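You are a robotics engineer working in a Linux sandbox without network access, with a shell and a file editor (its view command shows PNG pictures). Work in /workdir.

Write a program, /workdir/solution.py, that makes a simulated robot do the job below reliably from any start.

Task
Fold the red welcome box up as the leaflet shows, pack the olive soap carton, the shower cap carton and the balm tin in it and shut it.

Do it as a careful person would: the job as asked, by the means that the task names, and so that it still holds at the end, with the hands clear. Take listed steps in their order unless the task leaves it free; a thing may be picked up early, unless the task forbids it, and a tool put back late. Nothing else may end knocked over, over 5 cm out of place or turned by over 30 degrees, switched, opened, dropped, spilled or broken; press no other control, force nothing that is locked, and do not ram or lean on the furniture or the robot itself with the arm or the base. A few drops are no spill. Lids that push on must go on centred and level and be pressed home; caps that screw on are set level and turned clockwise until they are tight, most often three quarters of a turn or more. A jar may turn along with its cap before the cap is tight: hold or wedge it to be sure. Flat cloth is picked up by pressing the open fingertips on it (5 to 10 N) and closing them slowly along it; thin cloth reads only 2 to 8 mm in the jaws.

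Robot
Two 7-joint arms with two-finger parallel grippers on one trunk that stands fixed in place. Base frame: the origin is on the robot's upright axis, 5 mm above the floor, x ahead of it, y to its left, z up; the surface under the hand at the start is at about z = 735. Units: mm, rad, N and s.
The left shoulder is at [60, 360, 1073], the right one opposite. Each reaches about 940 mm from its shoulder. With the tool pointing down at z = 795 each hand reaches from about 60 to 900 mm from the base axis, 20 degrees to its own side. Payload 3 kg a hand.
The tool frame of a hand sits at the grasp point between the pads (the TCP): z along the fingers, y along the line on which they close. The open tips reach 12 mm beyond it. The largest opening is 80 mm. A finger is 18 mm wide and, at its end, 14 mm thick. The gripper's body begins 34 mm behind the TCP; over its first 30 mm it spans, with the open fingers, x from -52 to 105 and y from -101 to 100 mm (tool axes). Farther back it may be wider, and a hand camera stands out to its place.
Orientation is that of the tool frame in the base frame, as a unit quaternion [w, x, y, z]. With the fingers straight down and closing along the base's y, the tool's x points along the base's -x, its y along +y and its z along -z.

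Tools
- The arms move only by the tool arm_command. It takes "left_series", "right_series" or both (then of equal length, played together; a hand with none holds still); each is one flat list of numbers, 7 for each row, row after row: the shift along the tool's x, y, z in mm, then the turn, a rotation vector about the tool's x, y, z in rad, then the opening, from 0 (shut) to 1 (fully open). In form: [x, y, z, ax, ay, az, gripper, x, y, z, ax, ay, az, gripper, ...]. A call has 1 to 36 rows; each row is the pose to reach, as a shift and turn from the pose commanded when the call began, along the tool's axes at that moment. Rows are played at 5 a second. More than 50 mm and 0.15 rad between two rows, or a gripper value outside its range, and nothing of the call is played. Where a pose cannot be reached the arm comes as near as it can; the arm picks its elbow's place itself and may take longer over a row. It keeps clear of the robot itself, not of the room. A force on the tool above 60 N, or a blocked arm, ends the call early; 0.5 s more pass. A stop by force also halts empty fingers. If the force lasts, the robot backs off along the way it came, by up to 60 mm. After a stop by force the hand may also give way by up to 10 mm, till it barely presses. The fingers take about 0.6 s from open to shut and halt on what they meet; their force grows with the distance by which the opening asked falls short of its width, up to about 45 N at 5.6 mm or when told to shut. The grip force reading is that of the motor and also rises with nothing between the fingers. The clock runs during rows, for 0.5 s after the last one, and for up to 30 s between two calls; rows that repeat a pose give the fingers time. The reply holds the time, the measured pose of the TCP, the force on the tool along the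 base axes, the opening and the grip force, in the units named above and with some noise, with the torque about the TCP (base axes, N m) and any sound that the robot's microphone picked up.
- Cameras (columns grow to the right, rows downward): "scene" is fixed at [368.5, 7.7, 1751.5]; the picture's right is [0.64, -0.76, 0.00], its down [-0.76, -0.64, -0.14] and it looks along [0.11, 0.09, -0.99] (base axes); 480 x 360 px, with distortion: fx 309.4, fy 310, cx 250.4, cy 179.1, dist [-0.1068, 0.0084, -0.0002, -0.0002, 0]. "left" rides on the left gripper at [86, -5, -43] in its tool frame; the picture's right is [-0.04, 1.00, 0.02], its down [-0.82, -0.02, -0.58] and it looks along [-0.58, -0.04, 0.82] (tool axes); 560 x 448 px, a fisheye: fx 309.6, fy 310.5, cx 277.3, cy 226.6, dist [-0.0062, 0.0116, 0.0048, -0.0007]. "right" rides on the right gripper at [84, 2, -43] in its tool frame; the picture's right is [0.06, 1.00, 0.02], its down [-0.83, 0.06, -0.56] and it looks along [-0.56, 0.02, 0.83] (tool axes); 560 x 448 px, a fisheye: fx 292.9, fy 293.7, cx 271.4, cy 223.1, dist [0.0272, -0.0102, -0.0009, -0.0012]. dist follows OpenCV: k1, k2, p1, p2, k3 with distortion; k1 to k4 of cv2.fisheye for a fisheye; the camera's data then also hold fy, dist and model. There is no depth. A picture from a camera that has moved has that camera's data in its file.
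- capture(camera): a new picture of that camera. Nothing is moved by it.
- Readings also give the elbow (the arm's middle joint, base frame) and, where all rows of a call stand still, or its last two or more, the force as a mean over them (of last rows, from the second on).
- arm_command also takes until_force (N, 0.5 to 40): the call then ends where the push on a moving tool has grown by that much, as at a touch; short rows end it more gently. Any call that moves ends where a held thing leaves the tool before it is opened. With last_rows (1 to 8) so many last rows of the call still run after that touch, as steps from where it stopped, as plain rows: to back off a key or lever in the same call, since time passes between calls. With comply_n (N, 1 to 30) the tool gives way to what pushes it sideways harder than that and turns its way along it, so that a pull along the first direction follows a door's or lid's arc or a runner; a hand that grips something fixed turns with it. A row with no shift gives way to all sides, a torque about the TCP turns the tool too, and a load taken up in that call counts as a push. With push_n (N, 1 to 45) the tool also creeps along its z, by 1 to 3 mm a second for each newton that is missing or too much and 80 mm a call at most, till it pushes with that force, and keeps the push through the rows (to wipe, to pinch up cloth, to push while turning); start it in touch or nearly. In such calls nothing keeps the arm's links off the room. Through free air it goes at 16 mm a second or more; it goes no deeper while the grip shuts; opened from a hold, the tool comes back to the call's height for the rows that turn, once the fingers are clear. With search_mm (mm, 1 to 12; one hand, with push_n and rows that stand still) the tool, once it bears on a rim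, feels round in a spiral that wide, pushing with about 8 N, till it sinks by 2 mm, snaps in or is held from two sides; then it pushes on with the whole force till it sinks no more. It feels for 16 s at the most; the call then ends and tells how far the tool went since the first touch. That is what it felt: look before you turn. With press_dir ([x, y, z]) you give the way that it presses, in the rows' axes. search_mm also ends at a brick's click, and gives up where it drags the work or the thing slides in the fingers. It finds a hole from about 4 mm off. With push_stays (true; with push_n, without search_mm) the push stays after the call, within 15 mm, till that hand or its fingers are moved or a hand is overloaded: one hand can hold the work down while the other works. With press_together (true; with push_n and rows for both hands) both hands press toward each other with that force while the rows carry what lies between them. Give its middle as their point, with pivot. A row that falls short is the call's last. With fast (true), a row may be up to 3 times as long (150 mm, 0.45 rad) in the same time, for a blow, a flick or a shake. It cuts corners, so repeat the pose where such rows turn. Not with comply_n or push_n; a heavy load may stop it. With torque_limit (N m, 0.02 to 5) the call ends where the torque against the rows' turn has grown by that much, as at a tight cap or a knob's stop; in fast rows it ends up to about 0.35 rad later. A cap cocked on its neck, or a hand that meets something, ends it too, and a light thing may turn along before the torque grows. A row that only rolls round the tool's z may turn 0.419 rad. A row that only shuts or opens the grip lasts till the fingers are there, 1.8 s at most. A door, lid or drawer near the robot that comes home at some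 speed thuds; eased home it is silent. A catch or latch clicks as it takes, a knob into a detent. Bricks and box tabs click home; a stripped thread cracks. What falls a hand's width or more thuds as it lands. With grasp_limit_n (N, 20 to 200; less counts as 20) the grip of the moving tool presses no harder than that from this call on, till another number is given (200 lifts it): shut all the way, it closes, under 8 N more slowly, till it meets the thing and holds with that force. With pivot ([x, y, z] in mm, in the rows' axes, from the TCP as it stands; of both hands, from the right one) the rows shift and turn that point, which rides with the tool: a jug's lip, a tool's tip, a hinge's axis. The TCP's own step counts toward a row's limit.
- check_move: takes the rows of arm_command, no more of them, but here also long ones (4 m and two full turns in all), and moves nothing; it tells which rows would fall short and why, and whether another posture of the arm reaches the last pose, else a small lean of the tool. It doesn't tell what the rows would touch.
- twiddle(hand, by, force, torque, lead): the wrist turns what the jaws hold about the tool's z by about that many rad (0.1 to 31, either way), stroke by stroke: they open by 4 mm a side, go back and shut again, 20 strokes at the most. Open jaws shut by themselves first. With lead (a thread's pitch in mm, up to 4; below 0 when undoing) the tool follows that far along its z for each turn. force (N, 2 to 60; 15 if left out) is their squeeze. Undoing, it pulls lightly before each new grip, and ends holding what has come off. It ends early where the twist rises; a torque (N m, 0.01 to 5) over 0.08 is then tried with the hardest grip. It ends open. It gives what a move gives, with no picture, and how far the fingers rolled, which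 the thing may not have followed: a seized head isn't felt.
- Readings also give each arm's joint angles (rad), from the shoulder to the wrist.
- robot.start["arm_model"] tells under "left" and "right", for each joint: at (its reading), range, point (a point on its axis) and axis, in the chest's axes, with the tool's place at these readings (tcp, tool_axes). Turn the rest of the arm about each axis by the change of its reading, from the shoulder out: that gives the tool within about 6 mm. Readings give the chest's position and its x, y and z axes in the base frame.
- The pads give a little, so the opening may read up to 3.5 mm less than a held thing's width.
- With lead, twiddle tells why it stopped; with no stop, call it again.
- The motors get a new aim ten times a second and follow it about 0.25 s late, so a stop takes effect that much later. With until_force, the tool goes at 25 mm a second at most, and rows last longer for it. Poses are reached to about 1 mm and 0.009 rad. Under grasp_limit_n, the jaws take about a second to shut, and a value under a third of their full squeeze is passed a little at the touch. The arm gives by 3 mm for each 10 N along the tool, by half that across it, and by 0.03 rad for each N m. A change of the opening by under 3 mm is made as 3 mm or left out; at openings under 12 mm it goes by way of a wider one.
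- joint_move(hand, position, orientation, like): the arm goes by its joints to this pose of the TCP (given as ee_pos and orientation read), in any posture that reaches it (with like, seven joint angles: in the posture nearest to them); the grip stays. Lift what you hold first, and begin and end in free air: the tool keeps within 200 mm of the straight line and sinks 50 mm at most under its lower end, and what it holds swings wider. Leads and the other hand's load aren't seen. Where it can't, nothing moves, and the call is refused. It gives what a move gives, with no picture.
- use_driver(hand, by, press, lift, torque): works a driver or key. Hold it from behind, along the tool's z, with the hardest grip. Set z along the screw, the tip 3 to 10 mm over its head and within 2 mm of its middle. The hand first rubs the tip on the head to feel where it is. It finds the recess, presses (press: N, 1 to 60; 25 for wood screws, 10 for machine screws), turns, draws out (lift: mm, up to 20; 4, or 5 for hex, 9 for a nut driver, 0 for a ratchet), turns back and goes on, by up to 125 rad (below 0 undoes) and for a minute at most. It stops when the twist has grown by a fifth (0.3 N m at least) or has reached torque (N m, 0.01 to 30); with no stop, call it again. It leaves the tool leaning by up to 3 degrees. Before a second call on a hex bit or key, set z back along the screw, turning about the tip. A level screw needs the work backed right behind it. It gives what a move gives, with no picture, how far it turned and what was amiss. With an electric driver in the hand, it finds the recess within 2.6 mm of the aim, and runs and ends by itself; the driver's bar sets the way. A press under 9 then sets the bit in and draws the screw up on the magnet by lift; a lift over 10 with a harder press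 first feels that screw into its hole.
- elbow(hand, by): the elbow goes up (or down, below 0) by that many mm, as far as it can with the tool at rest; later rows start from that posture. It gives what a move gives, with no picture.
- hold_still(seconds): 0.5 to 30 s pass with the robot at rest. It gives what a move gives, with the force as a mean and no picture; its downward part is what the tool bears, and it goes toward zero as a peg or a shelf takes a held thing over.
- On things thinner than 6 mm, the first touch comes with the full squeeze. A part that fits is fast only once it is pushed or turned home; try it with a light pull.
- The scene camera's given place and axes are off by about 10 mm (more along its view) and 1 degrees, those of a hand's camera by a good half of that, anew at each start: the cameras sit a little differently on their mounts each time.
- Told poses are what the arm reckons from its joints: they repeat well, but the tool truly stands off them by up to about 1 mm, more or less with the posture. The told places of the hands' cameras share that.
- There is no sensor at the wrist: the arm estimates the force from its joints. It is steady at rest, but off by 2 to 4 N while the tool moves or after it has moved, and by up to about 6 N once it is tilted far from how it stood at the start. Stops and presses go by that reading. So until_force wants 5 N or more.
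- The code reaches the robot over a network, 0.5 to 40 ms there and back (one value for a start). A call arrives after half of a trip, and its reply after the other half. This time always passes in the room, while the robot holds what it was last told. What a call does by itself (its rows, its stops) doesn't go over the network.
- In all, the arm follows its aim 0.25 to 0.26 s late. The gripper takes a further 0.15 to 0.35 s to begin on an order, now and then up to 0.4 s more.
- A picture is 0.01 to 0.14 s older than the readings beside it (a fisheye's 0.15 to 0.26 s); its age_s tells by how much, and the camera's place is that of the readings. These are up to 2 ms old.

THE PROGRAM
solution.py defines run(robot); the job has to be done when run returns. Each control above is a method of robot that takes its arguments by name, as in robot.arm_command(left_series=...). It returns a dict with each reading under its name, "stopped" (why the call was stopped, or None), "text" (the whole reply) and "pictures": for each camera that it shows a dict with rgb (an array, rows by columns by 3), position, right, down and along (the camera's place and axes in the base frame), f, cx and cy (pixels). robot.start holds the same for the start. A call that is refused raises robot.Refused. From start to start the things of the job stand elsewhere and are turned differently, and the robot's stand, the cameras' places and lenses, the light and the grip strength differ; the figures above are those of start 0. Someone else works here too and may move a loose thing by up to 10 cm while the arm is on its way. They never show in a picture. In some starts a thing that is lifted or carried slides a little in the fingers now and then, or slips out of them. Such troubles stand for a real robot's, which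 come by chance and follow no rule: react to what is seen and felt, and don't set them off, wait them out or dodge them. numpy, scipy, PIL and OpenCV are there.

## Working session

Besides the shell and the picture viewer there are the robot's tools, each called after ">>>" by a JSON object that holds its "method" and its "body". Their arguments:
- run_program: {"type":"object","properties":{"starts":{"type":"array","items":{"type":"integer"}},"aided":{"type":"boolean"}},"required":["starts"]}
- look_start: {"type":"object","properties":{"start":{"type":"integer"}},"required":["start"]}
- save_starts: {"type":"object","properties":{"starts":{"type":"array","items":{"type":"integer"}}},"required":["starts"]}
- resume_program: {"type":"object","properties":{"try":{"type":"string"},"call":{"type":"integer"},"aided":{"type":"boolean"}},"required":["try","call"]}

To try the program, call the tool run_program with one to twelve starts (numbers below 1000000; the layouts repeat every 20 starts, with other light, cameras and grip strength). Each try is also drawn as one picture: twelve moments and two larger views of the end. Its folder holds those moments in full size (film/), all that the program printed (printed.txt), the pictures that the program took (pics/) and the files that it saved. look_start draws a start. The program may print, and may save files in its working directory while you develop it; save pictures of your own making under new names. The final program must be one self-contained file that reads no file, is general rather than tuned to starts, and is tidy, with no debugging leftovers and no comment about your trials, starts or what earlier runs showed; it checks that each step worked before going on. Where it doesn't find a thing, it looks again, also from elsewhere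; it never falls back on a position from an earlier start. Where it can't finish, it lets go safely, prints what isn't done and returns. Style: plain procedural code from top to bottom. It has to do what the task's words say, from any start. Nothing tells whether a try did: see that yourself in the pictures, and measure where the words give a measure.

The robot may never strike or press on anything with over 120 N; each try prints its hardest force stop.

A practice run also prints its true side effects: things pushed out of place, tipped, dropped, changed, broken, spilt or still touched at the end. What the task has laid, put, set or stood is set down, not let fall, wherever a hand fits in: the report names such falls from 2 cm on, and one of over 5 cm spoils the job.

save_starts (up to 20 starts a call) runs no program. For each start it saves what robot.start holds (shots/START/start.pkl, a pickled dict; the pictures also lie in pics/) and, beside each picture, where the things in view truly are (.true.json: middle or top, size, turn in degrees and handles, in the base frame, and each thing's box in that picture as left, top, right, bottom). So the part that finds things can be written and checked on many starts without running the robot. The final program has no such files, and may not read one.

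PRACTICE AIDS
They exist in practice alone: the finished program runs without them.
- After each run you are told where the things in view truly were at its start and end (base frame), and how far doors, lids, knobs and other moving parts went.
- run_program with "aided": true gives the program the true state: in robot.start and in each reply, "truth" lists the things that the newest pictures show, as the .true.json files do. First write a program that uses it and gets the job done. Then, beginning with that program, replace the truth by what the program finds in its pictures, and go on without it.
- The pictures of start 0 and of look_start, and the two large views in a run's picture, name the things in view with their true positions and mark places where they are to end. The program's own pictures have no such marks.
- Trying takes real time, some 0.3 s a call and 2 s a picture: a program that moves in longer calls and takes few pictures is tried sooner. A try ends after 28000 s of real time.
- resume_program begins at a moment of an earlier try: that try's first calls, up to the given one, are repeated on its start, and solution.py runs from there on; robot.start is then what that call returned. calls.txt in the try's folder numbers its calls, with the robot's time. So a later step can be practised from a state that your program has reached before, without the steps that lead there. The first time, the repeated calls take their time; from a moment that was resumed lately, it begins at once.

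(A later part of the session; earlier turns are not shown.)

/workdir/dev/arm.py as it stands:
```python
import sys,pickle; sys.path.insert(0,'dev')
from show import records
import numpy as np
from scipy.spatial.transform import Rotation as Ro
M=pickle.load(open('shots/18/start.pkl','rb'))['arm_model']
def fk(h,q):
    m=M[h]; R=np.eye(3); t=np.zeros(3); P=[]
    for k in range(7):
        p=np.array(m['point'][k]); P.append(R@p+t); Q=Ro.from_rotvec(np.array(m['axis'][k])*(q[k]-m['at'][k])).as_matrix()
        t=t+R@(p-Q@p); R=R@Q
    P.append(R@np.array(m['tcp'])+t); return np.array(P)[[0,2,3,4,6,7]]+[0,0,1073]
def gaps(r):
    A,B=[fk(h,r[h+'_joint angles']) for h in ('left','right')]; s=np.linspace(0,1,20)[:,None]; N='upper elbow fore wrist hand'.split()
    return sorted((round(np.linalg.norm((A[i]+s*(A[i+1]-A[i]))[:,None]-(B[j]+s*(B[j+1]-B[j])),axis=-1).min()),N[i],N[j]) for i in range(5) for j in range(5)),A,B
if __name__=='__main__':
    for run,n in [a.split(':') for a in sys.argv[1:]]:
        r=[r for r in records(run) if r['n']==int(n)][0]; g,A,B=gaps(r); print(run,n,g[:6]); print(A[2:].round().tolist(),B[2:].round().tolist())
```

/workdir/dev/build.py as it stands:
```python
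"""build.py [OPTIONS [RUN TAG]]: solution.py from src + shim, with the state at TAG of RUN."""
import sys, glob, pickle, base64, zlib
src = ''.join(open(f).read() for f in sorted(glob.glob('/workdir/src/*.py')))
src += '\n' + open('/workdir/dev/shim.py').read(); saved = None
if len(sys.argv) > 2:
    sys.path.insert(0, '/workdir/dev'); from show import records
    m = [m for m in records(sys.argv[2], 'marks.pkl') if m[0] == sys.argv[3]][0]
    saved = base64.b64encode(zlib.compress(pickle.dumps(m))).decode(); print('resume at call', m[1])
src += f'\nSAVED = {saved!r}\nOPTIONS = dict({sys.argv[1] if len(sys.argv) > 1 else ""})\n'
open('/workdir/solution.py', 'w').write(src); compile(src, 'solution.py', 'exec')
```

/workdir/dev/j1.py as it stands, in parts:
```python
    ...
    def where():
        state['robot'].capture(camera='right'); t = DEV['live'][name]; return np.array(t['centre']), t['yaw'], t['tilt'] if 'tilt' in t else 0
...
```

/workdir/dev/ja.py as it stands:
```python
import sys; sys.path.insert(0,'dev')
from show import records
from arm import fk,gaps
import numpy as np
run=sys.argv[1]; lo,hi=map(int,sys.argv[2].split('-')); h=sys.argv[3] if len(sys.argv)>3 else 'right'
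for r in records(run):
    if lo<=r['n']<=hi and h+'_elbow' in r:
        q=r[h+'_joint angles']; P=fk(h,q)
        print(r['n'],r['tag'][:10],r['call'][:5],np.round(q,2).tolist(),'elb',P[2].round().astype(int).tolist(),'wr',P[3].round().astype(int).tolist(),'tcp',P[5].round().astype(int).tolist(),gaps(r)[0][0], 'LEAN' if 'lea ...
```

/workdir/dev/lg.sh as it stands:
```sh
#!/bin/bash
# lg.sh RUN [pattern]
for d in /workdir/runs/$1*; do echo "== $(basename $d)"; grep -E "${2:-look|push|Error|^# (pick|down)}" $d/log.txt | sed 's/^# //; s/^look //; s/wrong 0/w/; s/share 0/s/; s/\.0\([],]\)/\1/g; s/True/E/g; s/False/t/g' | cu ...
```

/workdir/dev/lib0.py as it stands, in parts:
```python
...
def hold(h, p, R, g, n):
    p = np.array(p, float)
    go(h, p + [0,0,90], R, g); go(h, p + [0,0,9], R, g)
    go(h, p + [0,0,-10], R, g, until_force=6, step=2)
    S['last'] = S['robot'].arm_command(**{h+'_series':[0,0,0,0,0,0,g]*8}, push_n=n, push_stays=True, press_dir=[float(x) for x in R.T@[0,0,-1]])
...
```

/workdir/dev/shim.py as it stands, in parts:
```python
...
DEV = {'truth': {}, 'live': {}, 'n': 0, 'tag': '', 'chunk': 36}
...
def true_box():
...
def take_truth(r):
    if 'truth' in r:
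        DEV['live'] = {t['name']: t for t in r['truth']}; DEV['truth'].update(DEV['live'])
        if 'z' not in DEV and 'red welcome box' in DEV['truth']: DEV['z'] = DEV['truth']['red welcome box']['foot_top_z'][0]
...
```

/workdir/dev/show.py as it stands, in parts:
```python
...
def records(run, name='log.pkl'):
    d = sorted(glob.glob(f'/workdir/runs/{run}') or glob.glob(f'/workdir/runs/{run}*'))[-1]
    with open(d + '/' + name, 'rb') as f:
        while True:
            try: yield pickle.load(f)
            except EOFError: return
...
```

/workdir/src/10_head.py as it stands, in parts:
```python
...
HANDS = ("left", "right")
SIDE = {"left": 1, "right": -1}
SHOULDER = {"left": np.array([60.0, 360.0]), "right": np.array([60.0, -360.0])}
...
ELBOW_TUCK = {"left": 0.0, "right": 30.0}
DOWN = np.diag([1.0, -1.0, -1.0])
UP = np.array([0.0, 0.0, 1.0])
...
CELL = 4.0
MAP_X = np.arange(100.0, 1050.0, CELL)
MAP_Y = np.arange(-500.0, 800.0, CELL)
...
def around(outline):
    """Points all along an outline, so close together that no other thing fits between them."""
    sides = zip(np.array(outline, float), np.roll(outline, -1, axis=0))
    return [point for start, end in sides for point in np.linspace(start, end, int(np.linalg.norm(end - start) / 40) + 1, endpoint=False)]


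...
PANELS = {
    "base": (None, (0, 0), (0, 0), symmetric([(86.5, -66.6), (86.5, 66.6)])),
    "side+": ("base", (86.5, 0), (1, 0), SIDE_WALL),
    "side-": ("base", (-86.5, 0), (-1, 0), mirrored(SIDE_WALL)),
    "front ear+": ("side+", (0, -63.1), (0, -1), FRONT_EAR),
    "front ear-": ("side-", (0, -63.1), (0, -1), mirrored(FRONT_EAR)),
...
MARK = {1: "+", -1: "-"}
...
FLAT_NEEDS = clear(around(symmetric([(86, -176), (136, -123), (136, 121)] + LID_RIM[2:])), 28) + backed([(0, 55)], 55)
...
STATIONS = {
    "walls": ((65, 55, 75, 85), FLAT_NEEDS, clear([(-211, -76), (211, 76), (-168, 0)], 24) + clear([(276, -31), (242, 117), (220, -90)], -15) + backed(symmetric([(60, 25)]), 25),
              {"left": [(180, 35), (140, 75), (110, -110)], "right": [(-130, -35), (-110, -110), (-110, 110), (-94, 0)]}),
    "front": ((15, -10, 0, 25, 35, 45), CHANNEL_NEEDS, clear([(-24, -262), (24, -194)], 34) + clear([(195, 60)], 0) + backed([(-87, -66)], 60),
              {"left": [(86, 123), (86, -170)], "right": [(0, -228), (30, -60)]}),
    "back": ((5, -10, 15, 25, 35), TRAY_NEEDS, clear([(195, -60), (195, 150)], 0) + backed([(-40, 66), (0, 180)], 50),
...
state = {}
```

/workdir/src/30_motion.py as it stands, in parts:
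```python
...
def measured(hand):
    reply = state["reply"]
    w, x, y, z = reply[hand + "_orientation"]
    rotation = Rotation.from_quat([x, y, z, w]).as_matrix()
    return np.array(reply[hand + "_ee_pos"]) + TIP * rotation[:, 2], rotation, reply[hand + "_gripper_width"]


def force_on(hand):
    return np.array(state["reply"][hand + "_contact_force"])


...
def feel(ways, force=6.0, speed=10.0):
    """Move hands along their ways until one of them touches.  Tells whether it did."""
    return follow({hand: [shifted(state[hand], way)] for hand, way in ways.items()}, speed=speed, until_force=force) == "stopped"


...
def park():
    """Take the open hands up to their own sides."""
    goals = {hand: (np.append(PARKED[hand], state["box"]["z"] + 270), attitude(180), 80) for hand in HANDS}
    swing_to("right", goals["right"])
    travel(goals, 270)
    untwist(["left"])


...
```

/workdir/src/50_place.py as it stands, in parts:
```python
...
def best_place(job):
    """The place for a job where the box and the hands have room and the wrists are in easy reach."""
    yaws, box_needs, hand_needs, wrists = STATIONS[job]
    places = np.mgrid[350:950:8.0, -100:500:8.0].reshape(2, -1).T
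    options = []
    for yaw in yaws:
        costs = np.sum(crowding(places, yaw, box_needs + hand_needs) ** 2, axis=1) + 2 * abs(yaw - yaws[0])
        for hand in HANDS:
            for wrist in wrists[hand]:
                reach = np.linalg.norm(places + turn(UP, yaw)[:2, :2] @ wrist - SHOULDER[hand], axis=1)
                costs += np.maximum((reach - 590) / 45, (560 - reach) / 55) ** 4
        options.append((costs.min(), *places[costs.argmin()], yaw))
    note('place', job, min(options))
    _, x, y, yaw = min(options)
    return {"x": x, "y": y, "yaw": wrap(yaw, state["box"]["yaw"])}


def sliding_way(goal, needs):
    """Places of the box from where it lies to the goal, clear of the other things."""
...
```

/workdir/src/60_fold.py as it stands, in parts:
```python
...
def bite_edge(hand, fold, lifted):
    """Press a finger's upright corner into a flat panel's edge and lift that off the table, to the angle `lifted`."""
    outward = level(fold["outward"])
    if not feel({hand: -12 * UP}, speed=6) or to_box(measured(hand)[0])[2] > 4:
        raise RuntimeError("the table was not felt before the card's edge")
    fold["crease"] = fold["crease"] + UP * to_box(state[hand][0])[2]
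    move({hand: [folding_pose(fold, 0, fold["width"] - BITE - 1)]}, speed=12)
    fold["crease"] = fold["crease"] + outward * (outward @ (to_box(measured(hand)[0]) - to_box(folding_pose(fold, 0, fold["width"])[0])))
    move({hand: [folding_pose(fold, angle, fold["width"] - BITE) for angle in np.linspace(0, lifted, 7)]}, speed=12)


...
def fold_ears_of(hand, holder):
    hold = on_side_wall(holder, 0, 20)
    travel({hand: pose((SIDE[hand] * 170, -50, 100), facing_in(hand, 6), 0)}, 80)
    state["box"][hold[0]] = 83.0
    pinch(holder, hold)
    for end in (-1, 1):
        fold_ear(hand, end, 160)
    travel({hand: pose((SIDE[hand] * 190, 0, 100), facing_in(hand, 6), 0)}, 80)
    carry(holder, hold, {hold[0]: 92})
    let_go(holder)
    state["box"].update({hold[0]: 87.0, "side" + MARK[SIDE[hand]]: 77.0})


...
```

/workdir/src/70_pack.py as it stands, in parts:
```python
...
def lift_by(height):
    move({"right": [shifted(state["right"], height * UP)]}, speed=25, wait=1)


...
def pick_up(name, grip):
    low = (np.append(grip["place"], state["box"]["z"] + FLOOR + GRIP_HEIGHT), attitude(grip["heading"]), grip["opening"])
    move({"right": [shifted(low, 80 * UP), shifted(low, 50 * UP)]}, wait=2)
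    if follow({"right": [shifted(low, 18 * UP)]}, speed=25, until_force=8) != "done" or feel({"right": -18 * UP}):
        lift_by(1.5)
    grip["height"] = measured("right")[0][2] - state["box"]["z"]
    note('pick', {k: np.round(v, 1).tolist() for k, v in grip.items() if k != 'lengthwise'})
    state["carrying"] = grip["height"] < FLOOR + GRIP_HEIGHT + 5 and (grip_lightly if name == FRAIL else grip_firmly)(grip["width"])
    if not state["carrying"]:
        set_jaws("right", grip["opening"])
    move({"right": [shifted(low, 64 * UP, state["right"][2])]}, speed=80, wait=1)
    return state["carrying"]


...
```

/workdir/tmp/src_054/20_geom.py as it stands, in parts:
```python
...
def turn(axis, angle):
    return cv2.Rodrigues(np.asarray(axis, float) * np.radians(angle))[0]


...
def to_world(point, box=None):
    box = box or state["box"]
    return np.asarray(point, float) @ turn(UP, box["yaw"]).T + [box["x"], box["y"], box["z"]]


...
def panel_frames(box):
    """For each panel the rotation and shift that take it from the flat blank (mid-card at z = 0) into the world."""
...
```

```bash
cd /workdir && G=1 python3 dev/show.py 063_start48 143-148 | cut -c1-200; for a in 063_start55:76 063_start51:87 063_start48:97 059_start48:88; do python3 dev/arm.py $a; r=${a%:*}; n=${a#*:}; python3 dev/ja.py $r $n-$n; python3 dev/ja.py $r $n-$n left; done; for s in 48 42 50 55 51 53; do python3 dev/show.py 063_start$s fold_front | sed -n '/FW9[0-9]/,$p' | sed -E 's/ [LRlr]\([^)]*\)F\([^)]*\)(w[0-9.]*)?//g; s/ box\([^)]*\)//; s/ t[0-9]+//; s/ [FB][EW][-+]?[0-9]+//g; s/STOP stopped.*tool/lost/; s/\| heard://; s/^[0-9]+//' | tr '\n' ';' | cut -c1-420; echo; done
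```

```text
== fold_front
143 t311 l(87.0,35.3,29.4)F(4,5,-2)w2.8 R(-1.5,-185.6,71.0)F(0,-3,0)w69.4 box(0,4,0,0) S+90 S-84 FE+85 FE-85 BE+86 BE-82 FW33 WT11 IW10
144 t312 R(-0.8,-227.0,27.0)F(0,1,1)w69.8 box(-1,2,0,0) FW10 WT0 IW0
145 t314 R(-1.1,-226.4,6.3)F(0,1,2) box(0,2,0,0)
146 t316 R(0.1,-226.2,-1.0)F(1,1,7)
147 t318 R(-0.1,-226.4,-1.0)F(1,1,0)w77.8
148 t322 R(-1.4,-227.8,195.7)F(0,1,0)
063_start55 76 [(154, 'hand', 'hand'), (167, 'wrist', 'hand'), (167, 'wrist', 'wrist'), (179, 'fore', 'hand'), (179, 'fore', 'wrist'), (182, 'hand', 'wrist')]
[[312.0, 323.0, 1277.0], [489.0, 211.0, 945.0], [600.0, 204.0, 862.0], [625.0, 179.0, 769.0]] [[243.0, -173.0, 1268.0], [420.0, -27.0, 949.0], [502.0, 50.0, 868.0], [524.0, 63.0, 772.0]]
76 fold_ears arm_c [0.82, 0.68, -0.08, 2.06, -0.05, 0.15, -0.33] elb [243, -173, 1268] wr [420, -27, 949] tcp [524, 63, 772] (154, 'hand', 'hand') 
76 fold_ears arm_c [0.05, 0.65, 0.29, 2.19, 0.45, 0.01, -0.61] elb [312, 323, 1277] wr [489, 211, 945] tcp [625, 179, 769] (154, 'hand', 'hand') 
063_start51 87 [(155, 'hand', 'hand'), (165, 'wrist', 'hand'), (165, 'wrist', 'wrist'), (175, 'fore', 'hand'), (175, 'fore', 'wrist'), (183, 'hand', 'wrist')]
[[294.0, 351.0, 1300.0], [447.0, 233.0, 958.0], [558.0, 231.0, 875.0], [584.0, 206.0, 782.0]] [[211.0, -158.0, 1280.0], [382.0, -3.0, 962.0], [460.0, 77.0, 880.0], [483.0, 89.0, 784.0]]
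87 fold_ears arm_c [0.98, 0.63, -0.15, 2.11, -0.0, 0.16, -0.26] elb [211, -158, 1280] wr [382, -3, 962] tcp [483, 89, 784] (155, 'hand', 'hand') 
87 fold_ears arm_c [-0.11, 0.56, 0.42, 2.36, 0.48, -0.07, -0.67] elb [294, 351, 1300] wr [447, 233, 958] tcp [584, 206, 782] (155, 'hand', 'hand') 
063_start48 97 [(157, 'hand', 'hand'), (169, 'wrist', 'hand'), (169, 'wrist', 'wrist'), (181, 'hand', 'wrist'), (184, 'fore', 'hand'), (184, 'fore', 'wrist')]
[[317.0, 359.0, 1274.0], [521.0, 261.0, 953.0], [633.0, 249.0, 873.0], [660.0, 224.0, 780.0]] [[223.0, -132.0, 1240.0], [447.0, 35.0, 964.0], [539.0, 94.0, 879.0], [560.0, 104.0, 782.0]]
97 fold_ears arm_c [1.03, 0.78, -0.27, 1.82, 0.28, 0.36, -0.55] elb [223, -132, 1240] wr [447, 35, 964] tcp [560, 104, 782] (157, 'hand', 'hand') 
97 fold_ears arm_c [-0.1, 0.66, 0.32, 2.13, 0.27, 0.07, -0.55] elb [317, 359, 1274] wr [521, 261, 953] tcp [660, 224, 780] (157, 'hand', 'hand') 
059_start48 88 [(168, 'hand', 'hand'), (185, 'wrist', 'hand'), (185, 'wrist', 'wrist'), (195, 'hand', 'wrist'), (197, 'fore', 'hand'), (197, 'fore', 'wrist')]
[[322.0, 375.0, 1268.0], [540.0, 266.0, 960.0], [646.0, 260.0, 871.0], [668.0, 226.0, 779.0]] [[239.0, -145.0, 1242.0], [467.0, 27.0, 972.0], [552.0, 86.0, 880.0], [568.0, 91.0, 781.0]]
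88 fold_ears arm_c [0.94, 0.78, -0.21, 1.78, 0.15, 0.45, -0.49] elb [239, -145, 1242] wr [467, 27, 972] tcp [568, 91, 781] (168, 'hand', 'hand') 
88 fold_ears arm_c [-0.18, 0.69, 0.4, 2.07, 0.44, 0.16, -0.69] elb [322, 375, 1268] wr [540, 266, 960] tcp [668, 226, 779] (168, 'hand', 'hand') 
 S-83 WT57 IW9; WT61; WT62; S-85 WT67 IW8; S-86 WT68 IW16; S-89 WT87 IW11;;; S-90 WT98 IW39 STOP ; IW46 STOP ;; S-89 WT81 IW84; IW85; IW79; S+88 WT71 IW100; WT77 IW88; WT69 IW109;;;;; WT70; WT72; WT75 IW105; WT76 IW103; WT77; IW102; WT81 IW98  click, click;; WT83;;; WT85 IW95; IW94;; WT89 IW91;;;;;;;

 WT59 IW9; WT66; S-85 WT69; S-86 WT74; S-88 WT79; S-89 WT91 IW8; WT92;; WT97 IW49 STOP ; IW47; S+88 S-88 WT70 IW104; WT72 IW108; WT70;;; WT72;; WT80 IW100  click, click; WT82 IW99; IW97;; WT89 IW90;;;;;;;

 WT4 IW3; WT61 IW9; WT63; S-85 WT70; S-87 WT77; S-89 WT90; WT91;; WT98 IW48; IW46; IW60 lost;; S+88 WT78 IW91;; WT81 IW80; WT72 IW108; WT70;;; WT72;; WT80 IW100  click, click; WT82 IW98; IW97;; WT89 IW90;;;;;;;

 WT57 IW10; WT60; S-83 WT61; S-84 WT67 IW8; S-86 WT74 IW10; S-89 WT89 IW9;;; S-90 WT98 IW48; IW47; S+89 S-89 WT78 IW101 lost; WT80; IW99;  click, click; WT80;;;; WT82; IW96; WT83; WT89 IW90;;;;;;;

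 WT5; S+89 WT60 IW9; WT62 IW10; WT68; S-86 WT74 IW12; S-89 WT90 IW9; WT89;; WT97 IW45 STOP ;; WT76 IW92; WT70 IW103; WT77 IW102; WT79; IW100; WT80 IW99  click, click;; WT82;;;; IW97; WT83; WT88 IW91;;;;;;;

 WT5 IW4; WT58 IW9; WT61; WT66; S-87 WT75 IW10; S-89 WT89 IW9;; WT90; WT98 IW47;; S+89 WT82 IW84; WT81 IW85; WT84 IW74; S-88 WT69 IW106; IW109; WT72 IW108; WT78 IW101; WT80 IW99; WT81 IW98  click, click; WT82;;;; WT83 IW96;; S-89 WT89 IW90;;;;;;;
```

```bash
cd /workdir && python3 - <<'E'
import sys; sys.path.insert(0,'dev'); from ed import *
sub('60','state["box"][hold[0]] = 83.0','state["box"][hold[0]] = 73.0','{hold[0]: 87.0, "side" + MARK[SIDE[hand]]: 77.0}','{hold[0]: 84.0, "side" + MARK[SIDE[hand]]: 74.0}','feel({hand: -12 * UP}, speed=6)','feel({hand: -17 * UP}, speed=6)')
sub('80','    park()\n','')
sub('50','''                reach = np.linalg.norm(places + turn(UP, yaw)[:2, :2] @ wrist - SHOULDER[hand], axis=1)
                costs += np.maximum((reach - 590) / 45, (560 - reach) / 55) ** 4
''','''                spots = places + turn(UP, yaw)[:2, :2] @ wrist
                reach = np.linalg.norm(spots - SHOULDER[hand], axis=1)
                costs += np.maximum((reach - 590) / 45, (560 - reach) / 55) ** 4 + (np.maximum(RIGHTMOST - spots[:, 1], 0) / 8) ** 2
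''','have room and the wrists are in easy reach."""','have room and the wrists are in easy reach, away from the room\'s wall."""')
sub('10','DOWN = np','RIGHTMOST = -120.0\nDOWN = np')
E
cat > dev/pl.py <<'E'
import sys,glob,os; sys.path.insert(0,'dev')
from show import records
exec(''.join(open(f).read() for f in sorted(glob.glob('/workdir/src/*.py')))); note=lambda *a:state.update(last=a)
seen_=set()
for d in sorted(glob.glob('runs/0[4-9]*'))[::-1]:
    s=int(d.split('start')[1])%20
    if s in seen_ or not os.path.exists(d+'/marks.pkl'): continue
    m=[m for m in records(os.path.basename(d),'marks.pkl') if 'room' in m[2]]
    if not m: continue
    seen_.add(s); state.update(m[0][2]); out=[]
    for job in STATIONS:
        best_place(job); c,x,y,yaw=state['last'][2]; out.append(f'{job[:2]} {c:.0f}:{x:.0f},{y:.0f},{yaw}')
    print(s,' | '.join(out))
E
python3 dev/pl.py | sort -n
```

```text
0 wa 72:478,284,55 | fr 183:454,308,-10 | ba 37:526,172,5 | wi 100:638,100,40 | li 113:486,164,-10
1 wa 81:454,276,55 | fr 80:422,268,-10 | ba 93:454,164,-10 | wi 386:558,204,40 | li 171:462,196,-10
2 wa 23:526,204,65 | fr 74:470,244,15 | ba 36:526,164,5 | wi 18:726,124,70 | li 49:526,52,-10
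3 wa 108:438,292,55 | fr 74:406,252,-10 | ba 93:438,140,-10 | wi 478:542,220,40 | li 73:478,100,-10
4 wa 35:486,100,55 | fr 12:470,140,15 | ba 46:478,92,-10 | wi 106:598,-28,40 | li 50:534,52,0
5 wa 17:518,108,65 | fr 82:526,196,15 | ba 36:526,164,5 | wi 98:614,12,40 | li 48:542,52,0
6 wa 10:542,124,65 | fr 30:510,164,15 | ba 36:526,164,5 | wi 8:710,36,70 | li 48:542,52,0
7 wa 11:534,140,65 | fr 15:478,164,15 | ba 36:526,164,5 | wi 65:702,180,70 | li 49:518,52,-10
8 wa 150:622,140,65 | fr 502:598,148,25 | ba 184:598,116,-10 | wi 3:758,68,70 | li 66:582,36,0
9 wa 42:486,236,55 | fr 13:478,156,15 | ba 44:486,100,-10 | wi 161:566,-28,40 | li 49:526,52,-10
10 wa 40:494,236,55 | fr 13:478,156,15 | ba 43:494,100,-10 | wi 143:574,-28,40 | li 49:526,52,-10
11 wa 10:542,124,65 | fr 109:574,156,-10 | ba 36:526,164,5 | wi 13:702,44,70 | li 48:542,52,0
12 wa 16:518,140,65 | fr 23:478,188,15 | ba 36:526,164,5 | wi 68:654,36,60 | li 48:542,52,0
13 wa 12:526,132,65 | fr 13:478,156,15 | ba 36:526,164,5 | wi 79:630,-4,50 | li 48:542,52,0
15 wa 40:582,100,65 | fr 269:574,148,25 | ba 103:566,108,-10 | wi 0:758,20,70 | li 50:558,44,0
16 wa 27:550,196,65 | fr 349:614,220,-10 | ba 40:542,164,5 | wi 9:750,108,70 | li 168:582,116,-10
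```

```bash
cd /workdir && cat > dev/mv.py <<'E'
import sys,glob,os; sys.path.insert(0,'dev')
from show import records
import numpy as np
for d in sorted(sum([glob.glob(f'runs/{a}*') for a in sys.argv[1:]],[])):
    last={}; out=[]
    for r in records(os.path.basename(d)):
        for t in r.get('truth',[]):
            n=t['name']
            if 'welcome' in n or 'centre' not in t or n.startswith('goal'): continue
            if r['tag'].startswith('pack') and n[:4]==r['tag'][5:9]: last.pop(n,None); continue
            p=np.array(t['centre'])
            if n in last and np.linalg.norm(p-last[n][0])>2: out.append(f"{n[:8]}:{np.linalg.norm(p-last[n][0]):.0f}@{last[n][1]}-{r['n']}({r['tag']})")
            last[n]=(p,r['n'])
        if r['tag'].startswith('pack') and 'left the' in (r.get('stopped') or ''): out.append(f"LOST@{r['n']}")
        if 'thud' in r.get('text','') or 'crack' in r.get('text',''): out.append(f"NOISE@{r['n']}")
    if out: print(os.path.basename(d),' '.join(out))
E
python3 dev/mv.py 047 057 059 063; python3 dev/build.py "tolerate=8"
```

```text
047_start40 olive so:2@83-84(fold_sides) shower c:2@83-84(fold_sides) toiletri:4@83-84(fold_sides)
047_start52 toiletri:3@246-247(pack show) NOISE@247 balm tin:7@247-248(pack show) toiletri:10@247-248(pack show) balm tin:16@260-261(pack show) toiletri:34@260-261(pack show) NOISE@278
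047_start56 olive so:3@290-291(shut) shower c:4@290-291(shut) balm tin:4@290-291(shut)
057_start40 olive so:2@414-415(shut)
057_start43 olive so:4@362-363(shut) shower c:2@362-363(shut) balm tin:4@362-363(shut) olive so:3@365-366(shut) shower c:3@365-366(shut) balm tin:3@365-366(shut)
057_start45 balm tin:2@372-373(shut+) olive so:4@375-376(shut+) shower c:3@375-376(shut+) balm tin:4@375-376(shut+)
057_start52 balm tin:4@293-294(pack show) toiletri:6@293-294(pack show) toiletri:3@302-303(pack show) toiletri:3@310-311(pack show)
059_start47 shower c:3@265-266(pack oliv) balm tin:2@265-266(pack oliv) toiletri:7@265-266(pack oliv) toiletri:6@343-344(pack balm) olive so:3@368-369(shut) shower c:4@368-369(shut) balm tin:2@368-369(shut)
059_start65 shower c:3@381-382(shut)
059_start72 toiletri:4@275-276(pack show) balm tin:2@283-284(pack show) toiletri:5@283-284(pack show) balm tin:2@284-285(pack show) toiletri:4@284-285(pack show) toiletri:3@292-293(pack show) toiletri:6@318-319(pack balm) olive so:2@340-341(shut) shower c:2@340-341(shut) balm tin:2@340-341(shut) olive so:4@343-344(shut) shower c:3@343-344(shut) balm tin:4@343-344(shut)
063_start42 olive so:2@396-397(shut) shower c:3@396-397(shut) shower c:2@397-398(shut) olive so:2@400-401(shut) shower c:2@400-401(shut) olive so:4@402-403(shut) shower c:3@402-403(shut) balm tin:3@402-403(shut) shower c:2@403-404(shut) balm tin:2@403-404(shut)
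063_start50 box leaf:14@26-189(fold_back) toiletri:7@347-348(pack balm) shower c:2@367-368(shut) olive so:2@374-375(shut)
063_start51 shower c:2@363-364(shut) olive so:3@368-369(shut) shower c:3@368-369(shut)
063_start53 olive so:2@366-367(shut) shower c:2@366-367(shut) olive so:2@373-374(shut)
063_start55 olive so:2@367-368(shut) shower c:3@367-368(shut) olive so:4@372-373(shut) shower c:4@372-373(shut) balm tin:4@372-373(shut) olive so:22@373-374(shut) shower c:26@373-374(shut) balm tin:20@373-374(shut) shower c:3@385-386(shut+) shower c:3@387-388(shut+) shower c:2@391-392(shut+) olive so:9@396-397(shut+) shower c:10@396-397(shut+) balm tin:8@396-397(shut+) olive so:2@413-414(shut++) shower c:2@413-414(shut++) olive so:4@417-418(shut++) shower c:5@417-418(shut++) balm tin:8@417-418(shut++)
```

```bash
cd /workdir && python3 dev/show.py 059_start47 262-268 | cut -c1-170; python3 dev/show.py 059_start72 272-294 | cut -c1-150;  grep pick runs/059_start47/log.txt runs/059_start72/log.txt runs/063_start50/log.txt; python3 dev/show.py 063_start50 345-349 | cut -c1-150; python3 dev/show.py 063_start42 shut | cut -c1-190
```

```text
== pack oliv
263 t579 R(4.7,-218.5,61.2)F(0,-1,0)w79.9 box(0,1,0,0) S+90 S-89 FE+90 FE-90 BE+87 BE-86 FW89 WT89 IW90 BW39 W+90 W-90 FL66 | hardest press of base, trunk or arm so far: 
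264 t581 R(4.4,-218.4,29.7)F(0,0,2) | hardest press of base, trunk or arm so far: 34 N
265 t583 R(4.4,-218.1,12.6)F(1,-1,3) | hardest press of base, trunk or arm so far: 34 N
266 t585 R(4.3,-218.6,12.7)F(1,-1,5)w65.2 | hardest press of base, trunk or arm so far: 34 N
267 t586 R(4.2,-218.7,23.6)F(0,-2,-2) | hardest press of base, trunk or arm so far: 34 N
268 t588 R(4.1,-218.6,75.3)F(2,0,-4) | hardest press of base, trunk or arm so far: 34 N
== pack show
272 t582 R(31.9,-178.0,29.1)F(-1,0,2)w76.9 box(0,0,0,0) S+90 S-89 FE+90 FE-90 BE+87 BE-85 FW89 WT90 IW90 BW38 W+91 W-90 FL66
273 t584 R(32.5,-177.8,11.7)F(0,-1,2)
274 t585
276 t587 R(32.5,-177.8,11.7)F(-1,0,1)w67.9
277 t588 R(32.6,-177.6,11.5)F(-1,0,3)w62.0
278 t589 R(32.2,-178.5,23.2)F(-2,0,-1)
279 t590
281 t592 R(32.2,-177.8,11.7)F(-2,0,2)
282 t593
284 t594 R(32.2,-177.8,11.7)F(-2,0,1)w66.9
285 t595 R(32.1,-177.8,11.8)F(-2,0,0)w60.9
286 t597 R(32.6,-178.3,23.1)F(-2,1,-1)
287 t598
289 t599 R(32.3,-177.7,11.4)F(-1,0,2)
290 t600
292 t602 R(32.3,-177.7,11.6)F(-1,0,2)w65.9
293 t603 R(32.8,-177.7,11.8)F(-2,1,3)w60.0
294 t604 R(32.4,-177.8,23.2)F(0,0,-1)
runs/059_start47/log.txt:# pick {'heading': 157.9, 'width': 64.0, 'opening': 80, 'room': 8.0, 'place': [485.1, -167.0], 'height': 12.6}
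runs/059_start47/log.txt:# pick {'heading': 119.3, 'width': 59.6, 'opening': 77.6, 'room': 9.0, 'place': [393.6, -196.5], 'height': 10.8}
runs/059_start47/log.txt:# pick {'heading': 175.1, 'width': 45.5, 'opening': 63.5, 'room': 9.0, 'place': [558.2, -170.9], 'height': 12.8}
runs/059_start72/log.txt:# pick {'heading': 263.1, 'width': 42.4, 'opening': 60.4, 'room': 9.0, 'place': [653.1, -167.8], 'height': 11.0}
runs/059_start72/log.txt:# pick {'heading': 170.8, 'width': 58.6, 'opening': 76.6, 'room': 9.0, 'place': [580.1, -143.6], 'height': 11.7}
runs/059_start72/log.txt:# pick {'heading': 162.9, 'width': 42.7, 'opening': 60.7, 'room': 9.0, 'place': [501.6, -155.0], 'height': 11.7}
runs/063_start50/log.txt:# pick {'heading': 217.6, 'width': 39.2, 'opening': 57.2, 'room': 9.0, 'place': [429.0, -196.4], 'height': 11.4}
runs/063_start50/log.txt:# pick {'heading': 128.4, 'width': 59.6, 'opening': 77.6, 'room': 9.0, 'place': [500.5, -209.1], 'height': 11.4}
runs/063_start50/log.txt:# pick {'heading': 176.5, 'width': 45.2, 'opening': 63.2, 'room': 9.0, 'place': [369.0, -137.0], 'height': 12.8}
== pack balm
345 t719 R(-124.3,-189.4,62.1)F(0,0,0)w63.0 box(0,0,0,0) S+90 S-89 FE+90 FE-90 BE+86 BE-86 FW89 WT89 IW90 BW39 W+90 W-91 FL66
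346 t721 R(-123.4,-188.9,29.7)F(-1,0,0)
347 t723 R(-123.4,-188.8,12.8)F(-1,0,4)
348 t725 R(-123.6,-187.9,13.0)F(0,0,3)w44.8
349 t726 R(-124.3,-188.5,23.7)F(0,0,0)
== shut
390 t794 box(1,2,0,0) S+91 S-89 FE+90 FE-90 BE+87 BE-87 FW89 WT89 IW90 BW37 W+91 W-90 FL66
391 t799 L(-110.9,294.9,270.2)F(-1,0,-1)w80.0 R(-25.9,-294.5,270.9)F(-1,-1,-1)w79.6
392 t807 L(-27.6,327.0,80.4)F(-1,1,0)w65.9 R(87.1,-59.1,90.1)F(-1,-1,0)w0.0
393 t809 L(-27.4,326.2,60.2)F(-2,2,0) R(86.6,-59.1,70.4)F(-1,-1,0)
394 t811 R(87.0,-58.7,60.6)F(-1,-2,1) STOP 
395 t812 R(88.3,-58.1,60.3)F(-4,-2,19) box(2,2,0,0)
396 t814 R(87.9,-58.5,60.0)F(-2,-1,21) box(2,2,1,0)
397 t821 L(-28.2,69.6,125.3)F(-2,3,-1) r(88.2,-59.7,59.9)F(-1,-3,19) box(1,0,1,0) BE-90 BW90 LID16
398 t825 L(-27.7,43.7,62.4)F(-1,1,3) r(88.2,-58.3,60.1)F(-1,-2,20) box(1,1,1,0) LID60
399 t826 R(86.3,-104.0,84.3)F(-1,0,-1) BE+90
400 t828 R(15.0,-96.8,104.3)F(0,0,-1)w78.1 box(1,0,1,0)
401 t831 R(14.8,-53.5,85.1)F(-1,-3,0) box(1,2,0,0) LID61 FL107
402 t834 L(-27.7,39.8,54.7)F(-2,5,2) R(15.2,-60.8,56.5)F(-1,-4,3) LID77 FL101
403 t836 R(14.5,-150.4,95.1)F(-1,0,-2) box(1,-1,0,0) BW87 LID81 FL94
404 t838 L(-27.2,37.5,47.8)F(0,1,4) box(2,-3,0,0) LID94 FL86
405 t844 box(1,-3,0,0)
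406 t847 L(-27.5,186.4,197.8)F(-1,-2,-1)
407 t849 R(0.3,-53.7,84.2)F(-1,0,-1)w60.0
408 t850 R(0.7,-53.9,64.4)F(-1,-1,1)
409 t854 R(0.8,-53.0,53.5)F(-2,-1,-1) box(2,-3,0,0) WT91 STOP 
410 t862
411 t864 R(0.7,-53.4,123.7)F(-1,0,-2)
412 t867 L(86.9,123.5,169.7)F(-1,1,0)w80.0 R(-105.6,-105.6,170.2)F(0,1,0)w80.0 box(1,-3,0,0)
413 t874
414 t874
```

```bash
cd /workdir && cat dev/geo.py | head -40; python3 - <<'E'
import sys; sys.path.insert(0,'dev')
from show import *
for r in records('063_start50'):
    for t in r.get('truth',[]):
        if t['name']=='box leaflet' and r['n'] in (26,189): print(r['n'],t)
    if 26<r['n']<189 and 'left_ee_pos' in r:
        state['reply']=r
        for h in HANDS:
            p,R,w=measured(h)
            pts=np.array([(x,y,-z) for x,y,z in ((112,0,45),(112,0,85),(20,102,50),(20,-102,50),(-20,102,50),(-20,-102,50),(20,102,138),(20,-102,138),(0,w/2+14,0),(0,-w/2-14,0))])@R.T+p
            k=pts[:,0].argmax()
            if pts[k,0]>690 and pts[k,1]<190: print(r['n'],r['tag'],h,k,pts[k].round(),force_on(h).round())
E
```

```text
import mujoco
def bx(x, y, h): return [(a, b, -c) for a in x for b in y for c in h]
def cyl(r, hs): return [(r * np.cos(t), r * np.sin(t), -h) for t in np.arange(12) * np.pi / 6 for h in hs]
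PARTS = {'body': bx((-20, 20), (-102, 102), (46,)) + bx((-22, 22), (-102, 102), (115,)) + bx((-31, 31), (-35, 35), (100, 138)) + bx((-18, 18), (-90, 90), (138,)),
         'block': bx((-52, -30), (-18, 18), (62, 100)), 'cam': bx((75, 112), (-20, 20), (45, 85)), 'rod': bx((30,), (-8, 8), (98, 112)) + bx((90,), (-8, 8), (70, 85)),
         'l7': cyl(44, (112, 165)), 'l6': cyl(47, (165, 275)),
         'f+': bx((-9, 9), (0, 14), (0,)) + bx((-10, 10), (0, 26), (46,)), 'f-': bx((-9, 9), (0, -14), (0,)) + bx((-10, 10), (0, -26), (46,))}
SH = {f'{h[0].upper()}.{k}': v for h in HANDS for k, v in PARTS.items()}
SH.update({ABBR.get(k, k): [(u, v, z) for u, v in p[3] for z in (-1.5, 1.5)] for k, p in PANELS.items()})
SH['table'] = bx((-900, 900), (-900, 900), (0, 100))
NAMES = list(SH)
xml = '<mujoco><asset>' + ''.join(f'<mesh name="m{i}" vertex="{" ".join(str(x / 1000) for p in v for x in p)}"/>' for i, v in enumerate(SH.values())) + '</asset><worldbody>' + ''.join(f'<body mocap="true"><geom type="mesh" mesh="m{i}"/></body>' for i in range(len(SH))) + '</worldbody></mujoco>'
GM = mujoco.MjModel.from_xml_string(xml); GD = mujoco.MjData(GM)
def put(n, R, p):
    i = NAMES.index(n); GD.mocap_pos[i] = np.array(p) / 1000; GD.mocap_quat[i] = np.roll(Rotation.from_matrix(R).as_quat(), 1); PLACED[n] = np.array(SH[n]) @ R.T + p
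PLACED = {}
def stage(hands, box):
    for h, (p, R, w) in hands.items():
        for k in PARTS: put(f'{h[0].upper()}.{k}', R, p + R[:, 1] * w / 2 * {'f+': 1, 'f-': -1}.get(k, 0))
    for k, (R, p) in panel_frames(box).items(): put(ABBR.get(k, k), R, p)
    put('table', np.eye(3), [500, 0, box['z']]); mujoco.mj_kinematics(GM, GD)
def near(hands, box, lim=8):
    stage(hands, box); out = []; hh = (99, '')
    for i, a in enumerate(NAMES):
        for j, b in enumerate(NAMES):
            if '.' not in a or j <= i or a[:2] == b[:2]: continue
            d = 1000 * mujoco.mj_geomDistance(GM, GD, i, j, 0.04, None)
            if '.' in b and d == 0: continue
            if '.' in b: hh = min(hh, (d, f'{a}~{b}:{d:.0f}'))
            elif d != 0 and d < (-2.5 if a[2] == 'f' else lim): out.append(f'{a}~{b}:{d:.0f}')
    return out + [hh[1]] * (hh[0] < 30)
def picture(hands, box, view, s=1.3, size=(420, 560), centre=(0, 30, 70)):
    from scipy.spatial import ConvexHull
    stage(hands, box); az, el = view
    f = -np.array([cosd(az) * cosd(el), sind(az) * cosd(el), sind(el)]); r = np.array([-sind(az), cosd(az), 0]); A = np.stack([r, np.cross(f, r), f], 1)
    im = np.full(size + (3,), 255, np.uint8); zb = np.full(size, 1e9); yy, xx = np.mgrid[:size[0], :size[1]]; ids = np.zeros(size, np.int32)
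    for k, (n, P) in enumerate(PLACED.items()):
        if n == 'table': continue
        Q = (to_box(P) - centre) @ A * s + [size[1] / 2, size[0] / 2, 0]; H = ConvexHull(Q)
        col = np.array((200, 170, 120) if n[:2] == 'L.' else (120, 200, 130) if n[:2] == 'R.' else (90, 90, 250))
26 {'name': 'box leaflet', 'centre': [788.0, -20.0, 863.0], 'size': [420.0, 193.0, 265.0], 'yaw': -92.0, 'tilt': 0, 'foot_top_z': [730.0, 996.0]}
189 {'name': 'box leaflet', 'centre': [795.0, -32.0, 863.0], 'size': [420.0, 193.0, 265.0], 'yaw': -93.0, 'tilt': 0, 'foot_top_z': [730.0, 996.0]}
```

```bash
cd /workdir && python3 - <<'E'
import sys; sys.path.insert(0,'dev'); from ed import *
sub('70','''until_force=8) != "done" or feel({"right": -18 * UP}):
        lift_by(1.5)
''','''until_force=8) == "done":
        feel({"right": -22 * UP})
    lift_by(max(1.5, low[0][2] - state["right"][0][2]))
''')
E
cat > dev/ov.py <<'E'
import sys,glob,os; sys.path.insert(0,'dev')
from show import *
def rect(t,P):
    l=np.abs((P-t['centre'])@turn(UP,t['yaw']))[:,:2]-np.array(t['size'][:2])/2
    return np.linalg.norm(np.maximum(l,0),axis=1)+np.minimum(l.max(axis=1),0)
for d in sorted(sum([glob.glob(f'runs/{a}*') for a in sys.argv[1:]],[])):
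    R=list(records(os.path.basename(d))); first={}; DEV['truth']={}; DEV.pop('z',None); worst={}
    for r in R:
        for t in r.get('truth',[]): first.setdefault(t['name'],t)
    for r in R:
        take_truth(r)
        if 'red welcome box' not in DEV['live'] or r['call']=='capture': continue
        b=true_box(); P=np.vstack([np.pad(np.array(around(PANELS[k][3])),((0,0),(0,1)))@Q.T+s for k,(Q,s) in panel_frames(b).items()])
        P=P[P[:,2]<b['z']+20]
        for n in ('box leaflet','toiletries tray'):
            if n in first: k=(n[:5],r['tag'].split()[0]); worst[k]=min(worst.get(k,(1e9,)),(round(rect(first[n],P).min()),r['n']))
    print(os.path.basename(d),' '.join(f'{k[0]}/{k[1]}:{v[0]}@{v[1]}' for k,v in worst.items() if v[0]<12))
E
python3 dev/ov.py 063 059 057; dev/lg.sh 063_start50 "push|look lay|place wa" | head -20
```

```text
057_start40 
057_start41 
057_start43 
057_start45 
057_start49 
057_start52 
059_start42 toile/survey:11@1 toile/lay_out:11@17
059_start47 
059_start48 toile/lay_out:11@28
059_start50 
059_start55 
059_start65 
059_start72 
063_start42 toile/survey:11@1 toile/lay_out:11@17
063_start48 
063_start50 box l/lay_out:5@41 box l/fold_sides:5@48 box l/fold_ears:4@113 box l/fold_front:6@127
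063_start51 
063_start53 
063_start55 
== 063_start50
lay_out w.006 s.96 0.96 x=517(+1,+1) y=195(+2,+1) yaw=-177(0,0)
place walls (np.float64(39.86233130818816), np.float64(494.0), np.float64(236.0), 55)
place walls (np.float64(39.86233130818816), np.float64(494.0), np.float64(236.0), 55)
push [([138, -59], E), ([-126, 204], E)] -57
lay_out w.006 s.92 0.92 x=498(-6,+1) y=223(-3,+1) yaw=125(0,0)
place walls (np.float64(39.86233130818816), np.float64(494.0), np.float64(236.0), 55)
place walls (np.float64(39.86233130818816), np.float64(494.0), np.float64(236.0), 55)
push [([138, -59], E), ([-138, 30], E)] -70
lay_out w.007 s.86 0.86 x=505(-11,+1) y=228(+8,0) yaw=55(0,0)
place walls (np.float64(39.86233130818816), np.float64(494.0), np.float64(236.0), 55)
place walls (np.float64(39.86233130818816), np.float64(494.0), np.float64(236.0), 55)
```

```bash
cd /workdir && cat > dev/rm.py <<'E'
import sys,glob,os; sys.path.insert(0,'dev')
from show import records
exec(''.join(open(f).read() for f in sorted(glob.glob('/workdir/src/*.py')))); note=lambda *a:0
ims=[]
for run in sys.argv[1:]:
    state.update([m for m in records(run,'marks.pkl') if 'room' in m[2]][0][2]); first={}; R=list(records(run))
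    for r in R:
        for t in r.get('truth',[]): first.setdefault(t['name'],t)
    k=2; im=cv2.resize(np.where(state['room']>0,230,120).astype(np.uint8),None,fx=k,fy=k,interpolation=0); im=cv2.cvtColor(im,8)
    px=lambda P:np.round(np.stack([P[...,1]-MAP_Y[0],P[...,0]-MAP_X[0]],-1)/CELL*k+k/2).astype(np.int32)
    for n,t in first.items():
        if n in('box leaflet','toiletries tray'): cv2.polylines(im,[px(np.array([(a*t['size'][0]/2,b*t['size'][1]/2,0) for a,b in ((1,1),(-1,1),(-1,-1),(1,-1))])@turn(UP,t['yaw']).T+t['centre'])],True,(255,0,0))
    for b in sliding_way(best_place('walls'),FLAT_NEEDS):
        for p in px(to_world(np.array(FLAT_NEEDS)[:,:3]*[1,1,0] if 0 else np.pad(np.array(FLAT_NEEDS)[:,:2],((0,0),(0,1))),b)): cv2.circle(im,tuple(p),1,(0,0,255))
    for r in R:
        if r['tag'].startswith('lay') and 'left_ee_pos' in r:
            for h in HANDS:
                if r[h+'_ee_pos'][2]<state['box']['z']+30: cv2.circle(im,tuple(px(np.array(r[h+'_ee_pos']))),5,(0,150,0))
    ims.append(im[::-1,::-1])
cv2.imwrite('tmp/a.png',np.hstack(ims))
E
python3 dev/rm.py 063_start50; python3 dev/show.py 063_start50 lay_out | cut -c1-150; python3 - <<'E'
import sys; sys.path.insert(0,'dev')
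from show import *
print([(r['n'],t['centre']) for r in records('059_start50') for t in r.get('truth',[]) if t['name']=='box leaflet'][-3:])
E
```

```text
== lay_out
17 t18 L(-20.2,-98.5,170.1)F(-1,0,2)w80.1 R(45.4,192.9,170.0)F(-1,-1,1)w80.1 box(1,1,0,0)
18 t22
19 t23
20 t24
23 t31 L(151.9,-58.6,32.2)F(0,0,1)w0.0 R(-141.4,203.8,31.8)F(1,-1,0)w0.0
24 t33 L(152.9,-58.8,11.6)F(-1,0,2) R(-140.9,203.2,12.2)F(0,-1,0)
25 t35 L(152.2,-58.6,1.7)F(1,-2,4) STOP 
26 t36 R(-140.7,203.5,1.6)F(0,-1,0) STOP 
27 t44 L(114.6,-130.3,2.5)F(0,0,2) R(-14.8,230.5,2.6)F(0,1,1) box(13,-10,-27,0)
28 t52 L(56.9,-177.6,2.7)F(1,0,1) R(116.9,202.0,2.4)F(-2,0,0) box(19,-27,-56,0)
29 t53 L(56.5,-184.0,6.5)F(-1,0,0) R(120.4,204.1,6.9)F(0,0,-1) box(19,-27,-57,0)
30 t55 L(152.1,-59.3,76.4)F(1,-2,-1) R(-140.6,204.9,76.6)F(1,0,0) box(-1,-6,0,0)
31 t60 L(115.4,-46.7,170.0)F(2,-1,1)w80.1 R(-96.4,165.4,170.1)F(0,0,1)w79.4
32 t67
33 t68
36 t72 L(151.6,-60.0,31.6)F(1,-1,2)w0.0 R(-151.9,29.7,32.3)F(0,0,0)w0.0 box(0,2,0,0)
37 t74 L(152.1,-60.5,11.9)F(1,0,3) R(-152.4,29.6,11.9)F(-1,0,0)
38 t76 L(151.8,-59.7,1.4)F(0,0,2) STOP 
39 t78 R(-152.4,29.4,1.6)F(0,0,0) STOP 
40 t86 L(81.6,-139.1,3.5)F(2,-1,1) R(-75.6,123.1,2.4)F(0,0,0) box(13,3,-42,0)
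41 t91 L(8.8,-166.5,7.0)F(0,1,1) R(-10.0,150.8,6.6)F(0,0,0) box(0,-7,-70,0)
42 t93 L(152.2,-59.7,77.5)F(0,1,-1) R(-152.7,30.4,76.2)F(0,0,0) box(0,-14,0,0)
43 t95 L(148.0,76.7,170.0)F(0,-2,1)w80.1 R(-150.0,50.3,170.2)F(0,0,1)w80.1
44 t96
45 t97
[(25, [788.0, -20.0, 863.0]), (26, [788.0, -20.0, 863.0]), (27, [788.0, -20.0, 863.0])]
```

View /workdir/tmp/a.png

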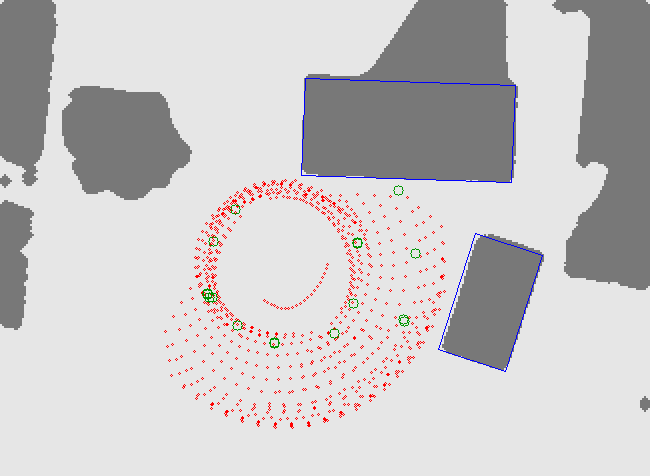

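```bash
cd /workdir && python3 - <<'E'
import sys,glob,os,collections; sys.path.insert(0,'dev')
from show import records
c=collections.Counter(); o=collections.Counter()
import re
for d in sorted(glob.glob('runs/0[3-6]*')):
    if not os.path.exists(d+'/log.pkl'): continue
    for r in records(os.path.basename(d)):
        s=r.get('stopped') or ''
        if 'left the tool' in s:
            h='left' if '(left' in s else 'right'; c[(r['tag'].split()[0].strip('+') if r['tag'] else '',h,r[h+'_gripper_width']<6)]+=1; ex=s
        for l in r.get('text','').split('\n'):
            if l and not l.startswith(('t:','left_','right_','chest','stopped in')): o[re.sub(r'[-\d.]+','#',l)[:70]]+=1
print(c,ex); print(o.most_common(40))
E
```

```text
Counter({('fold_front', 'right', False): 37}) stopped in row 14 (right hand): the held thing left the tool; the commanded pose is now the measured one
[("right joints allow a turn about the tool's z of: [#, #]", 5775), ("left joints allow a turn about the tool's z of: [#, #]", 3830), ('taken', 1441), ('stops so far: #', 372), ('hardest press of base, trunk or arm so far: # N', 210), ('the right forearm leant on something, up to # N', 69), ('stops so far: #, the hardest at # N', 47), ('heard: click, click', 31), ('left hand out of reach, approached as far as the arm can: row # (row #', 17), ('right hand out of reach, approached as far as the arm can: row # (row ', 14), ('heard: crack', 2), ('heard: thud', 1)]
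```

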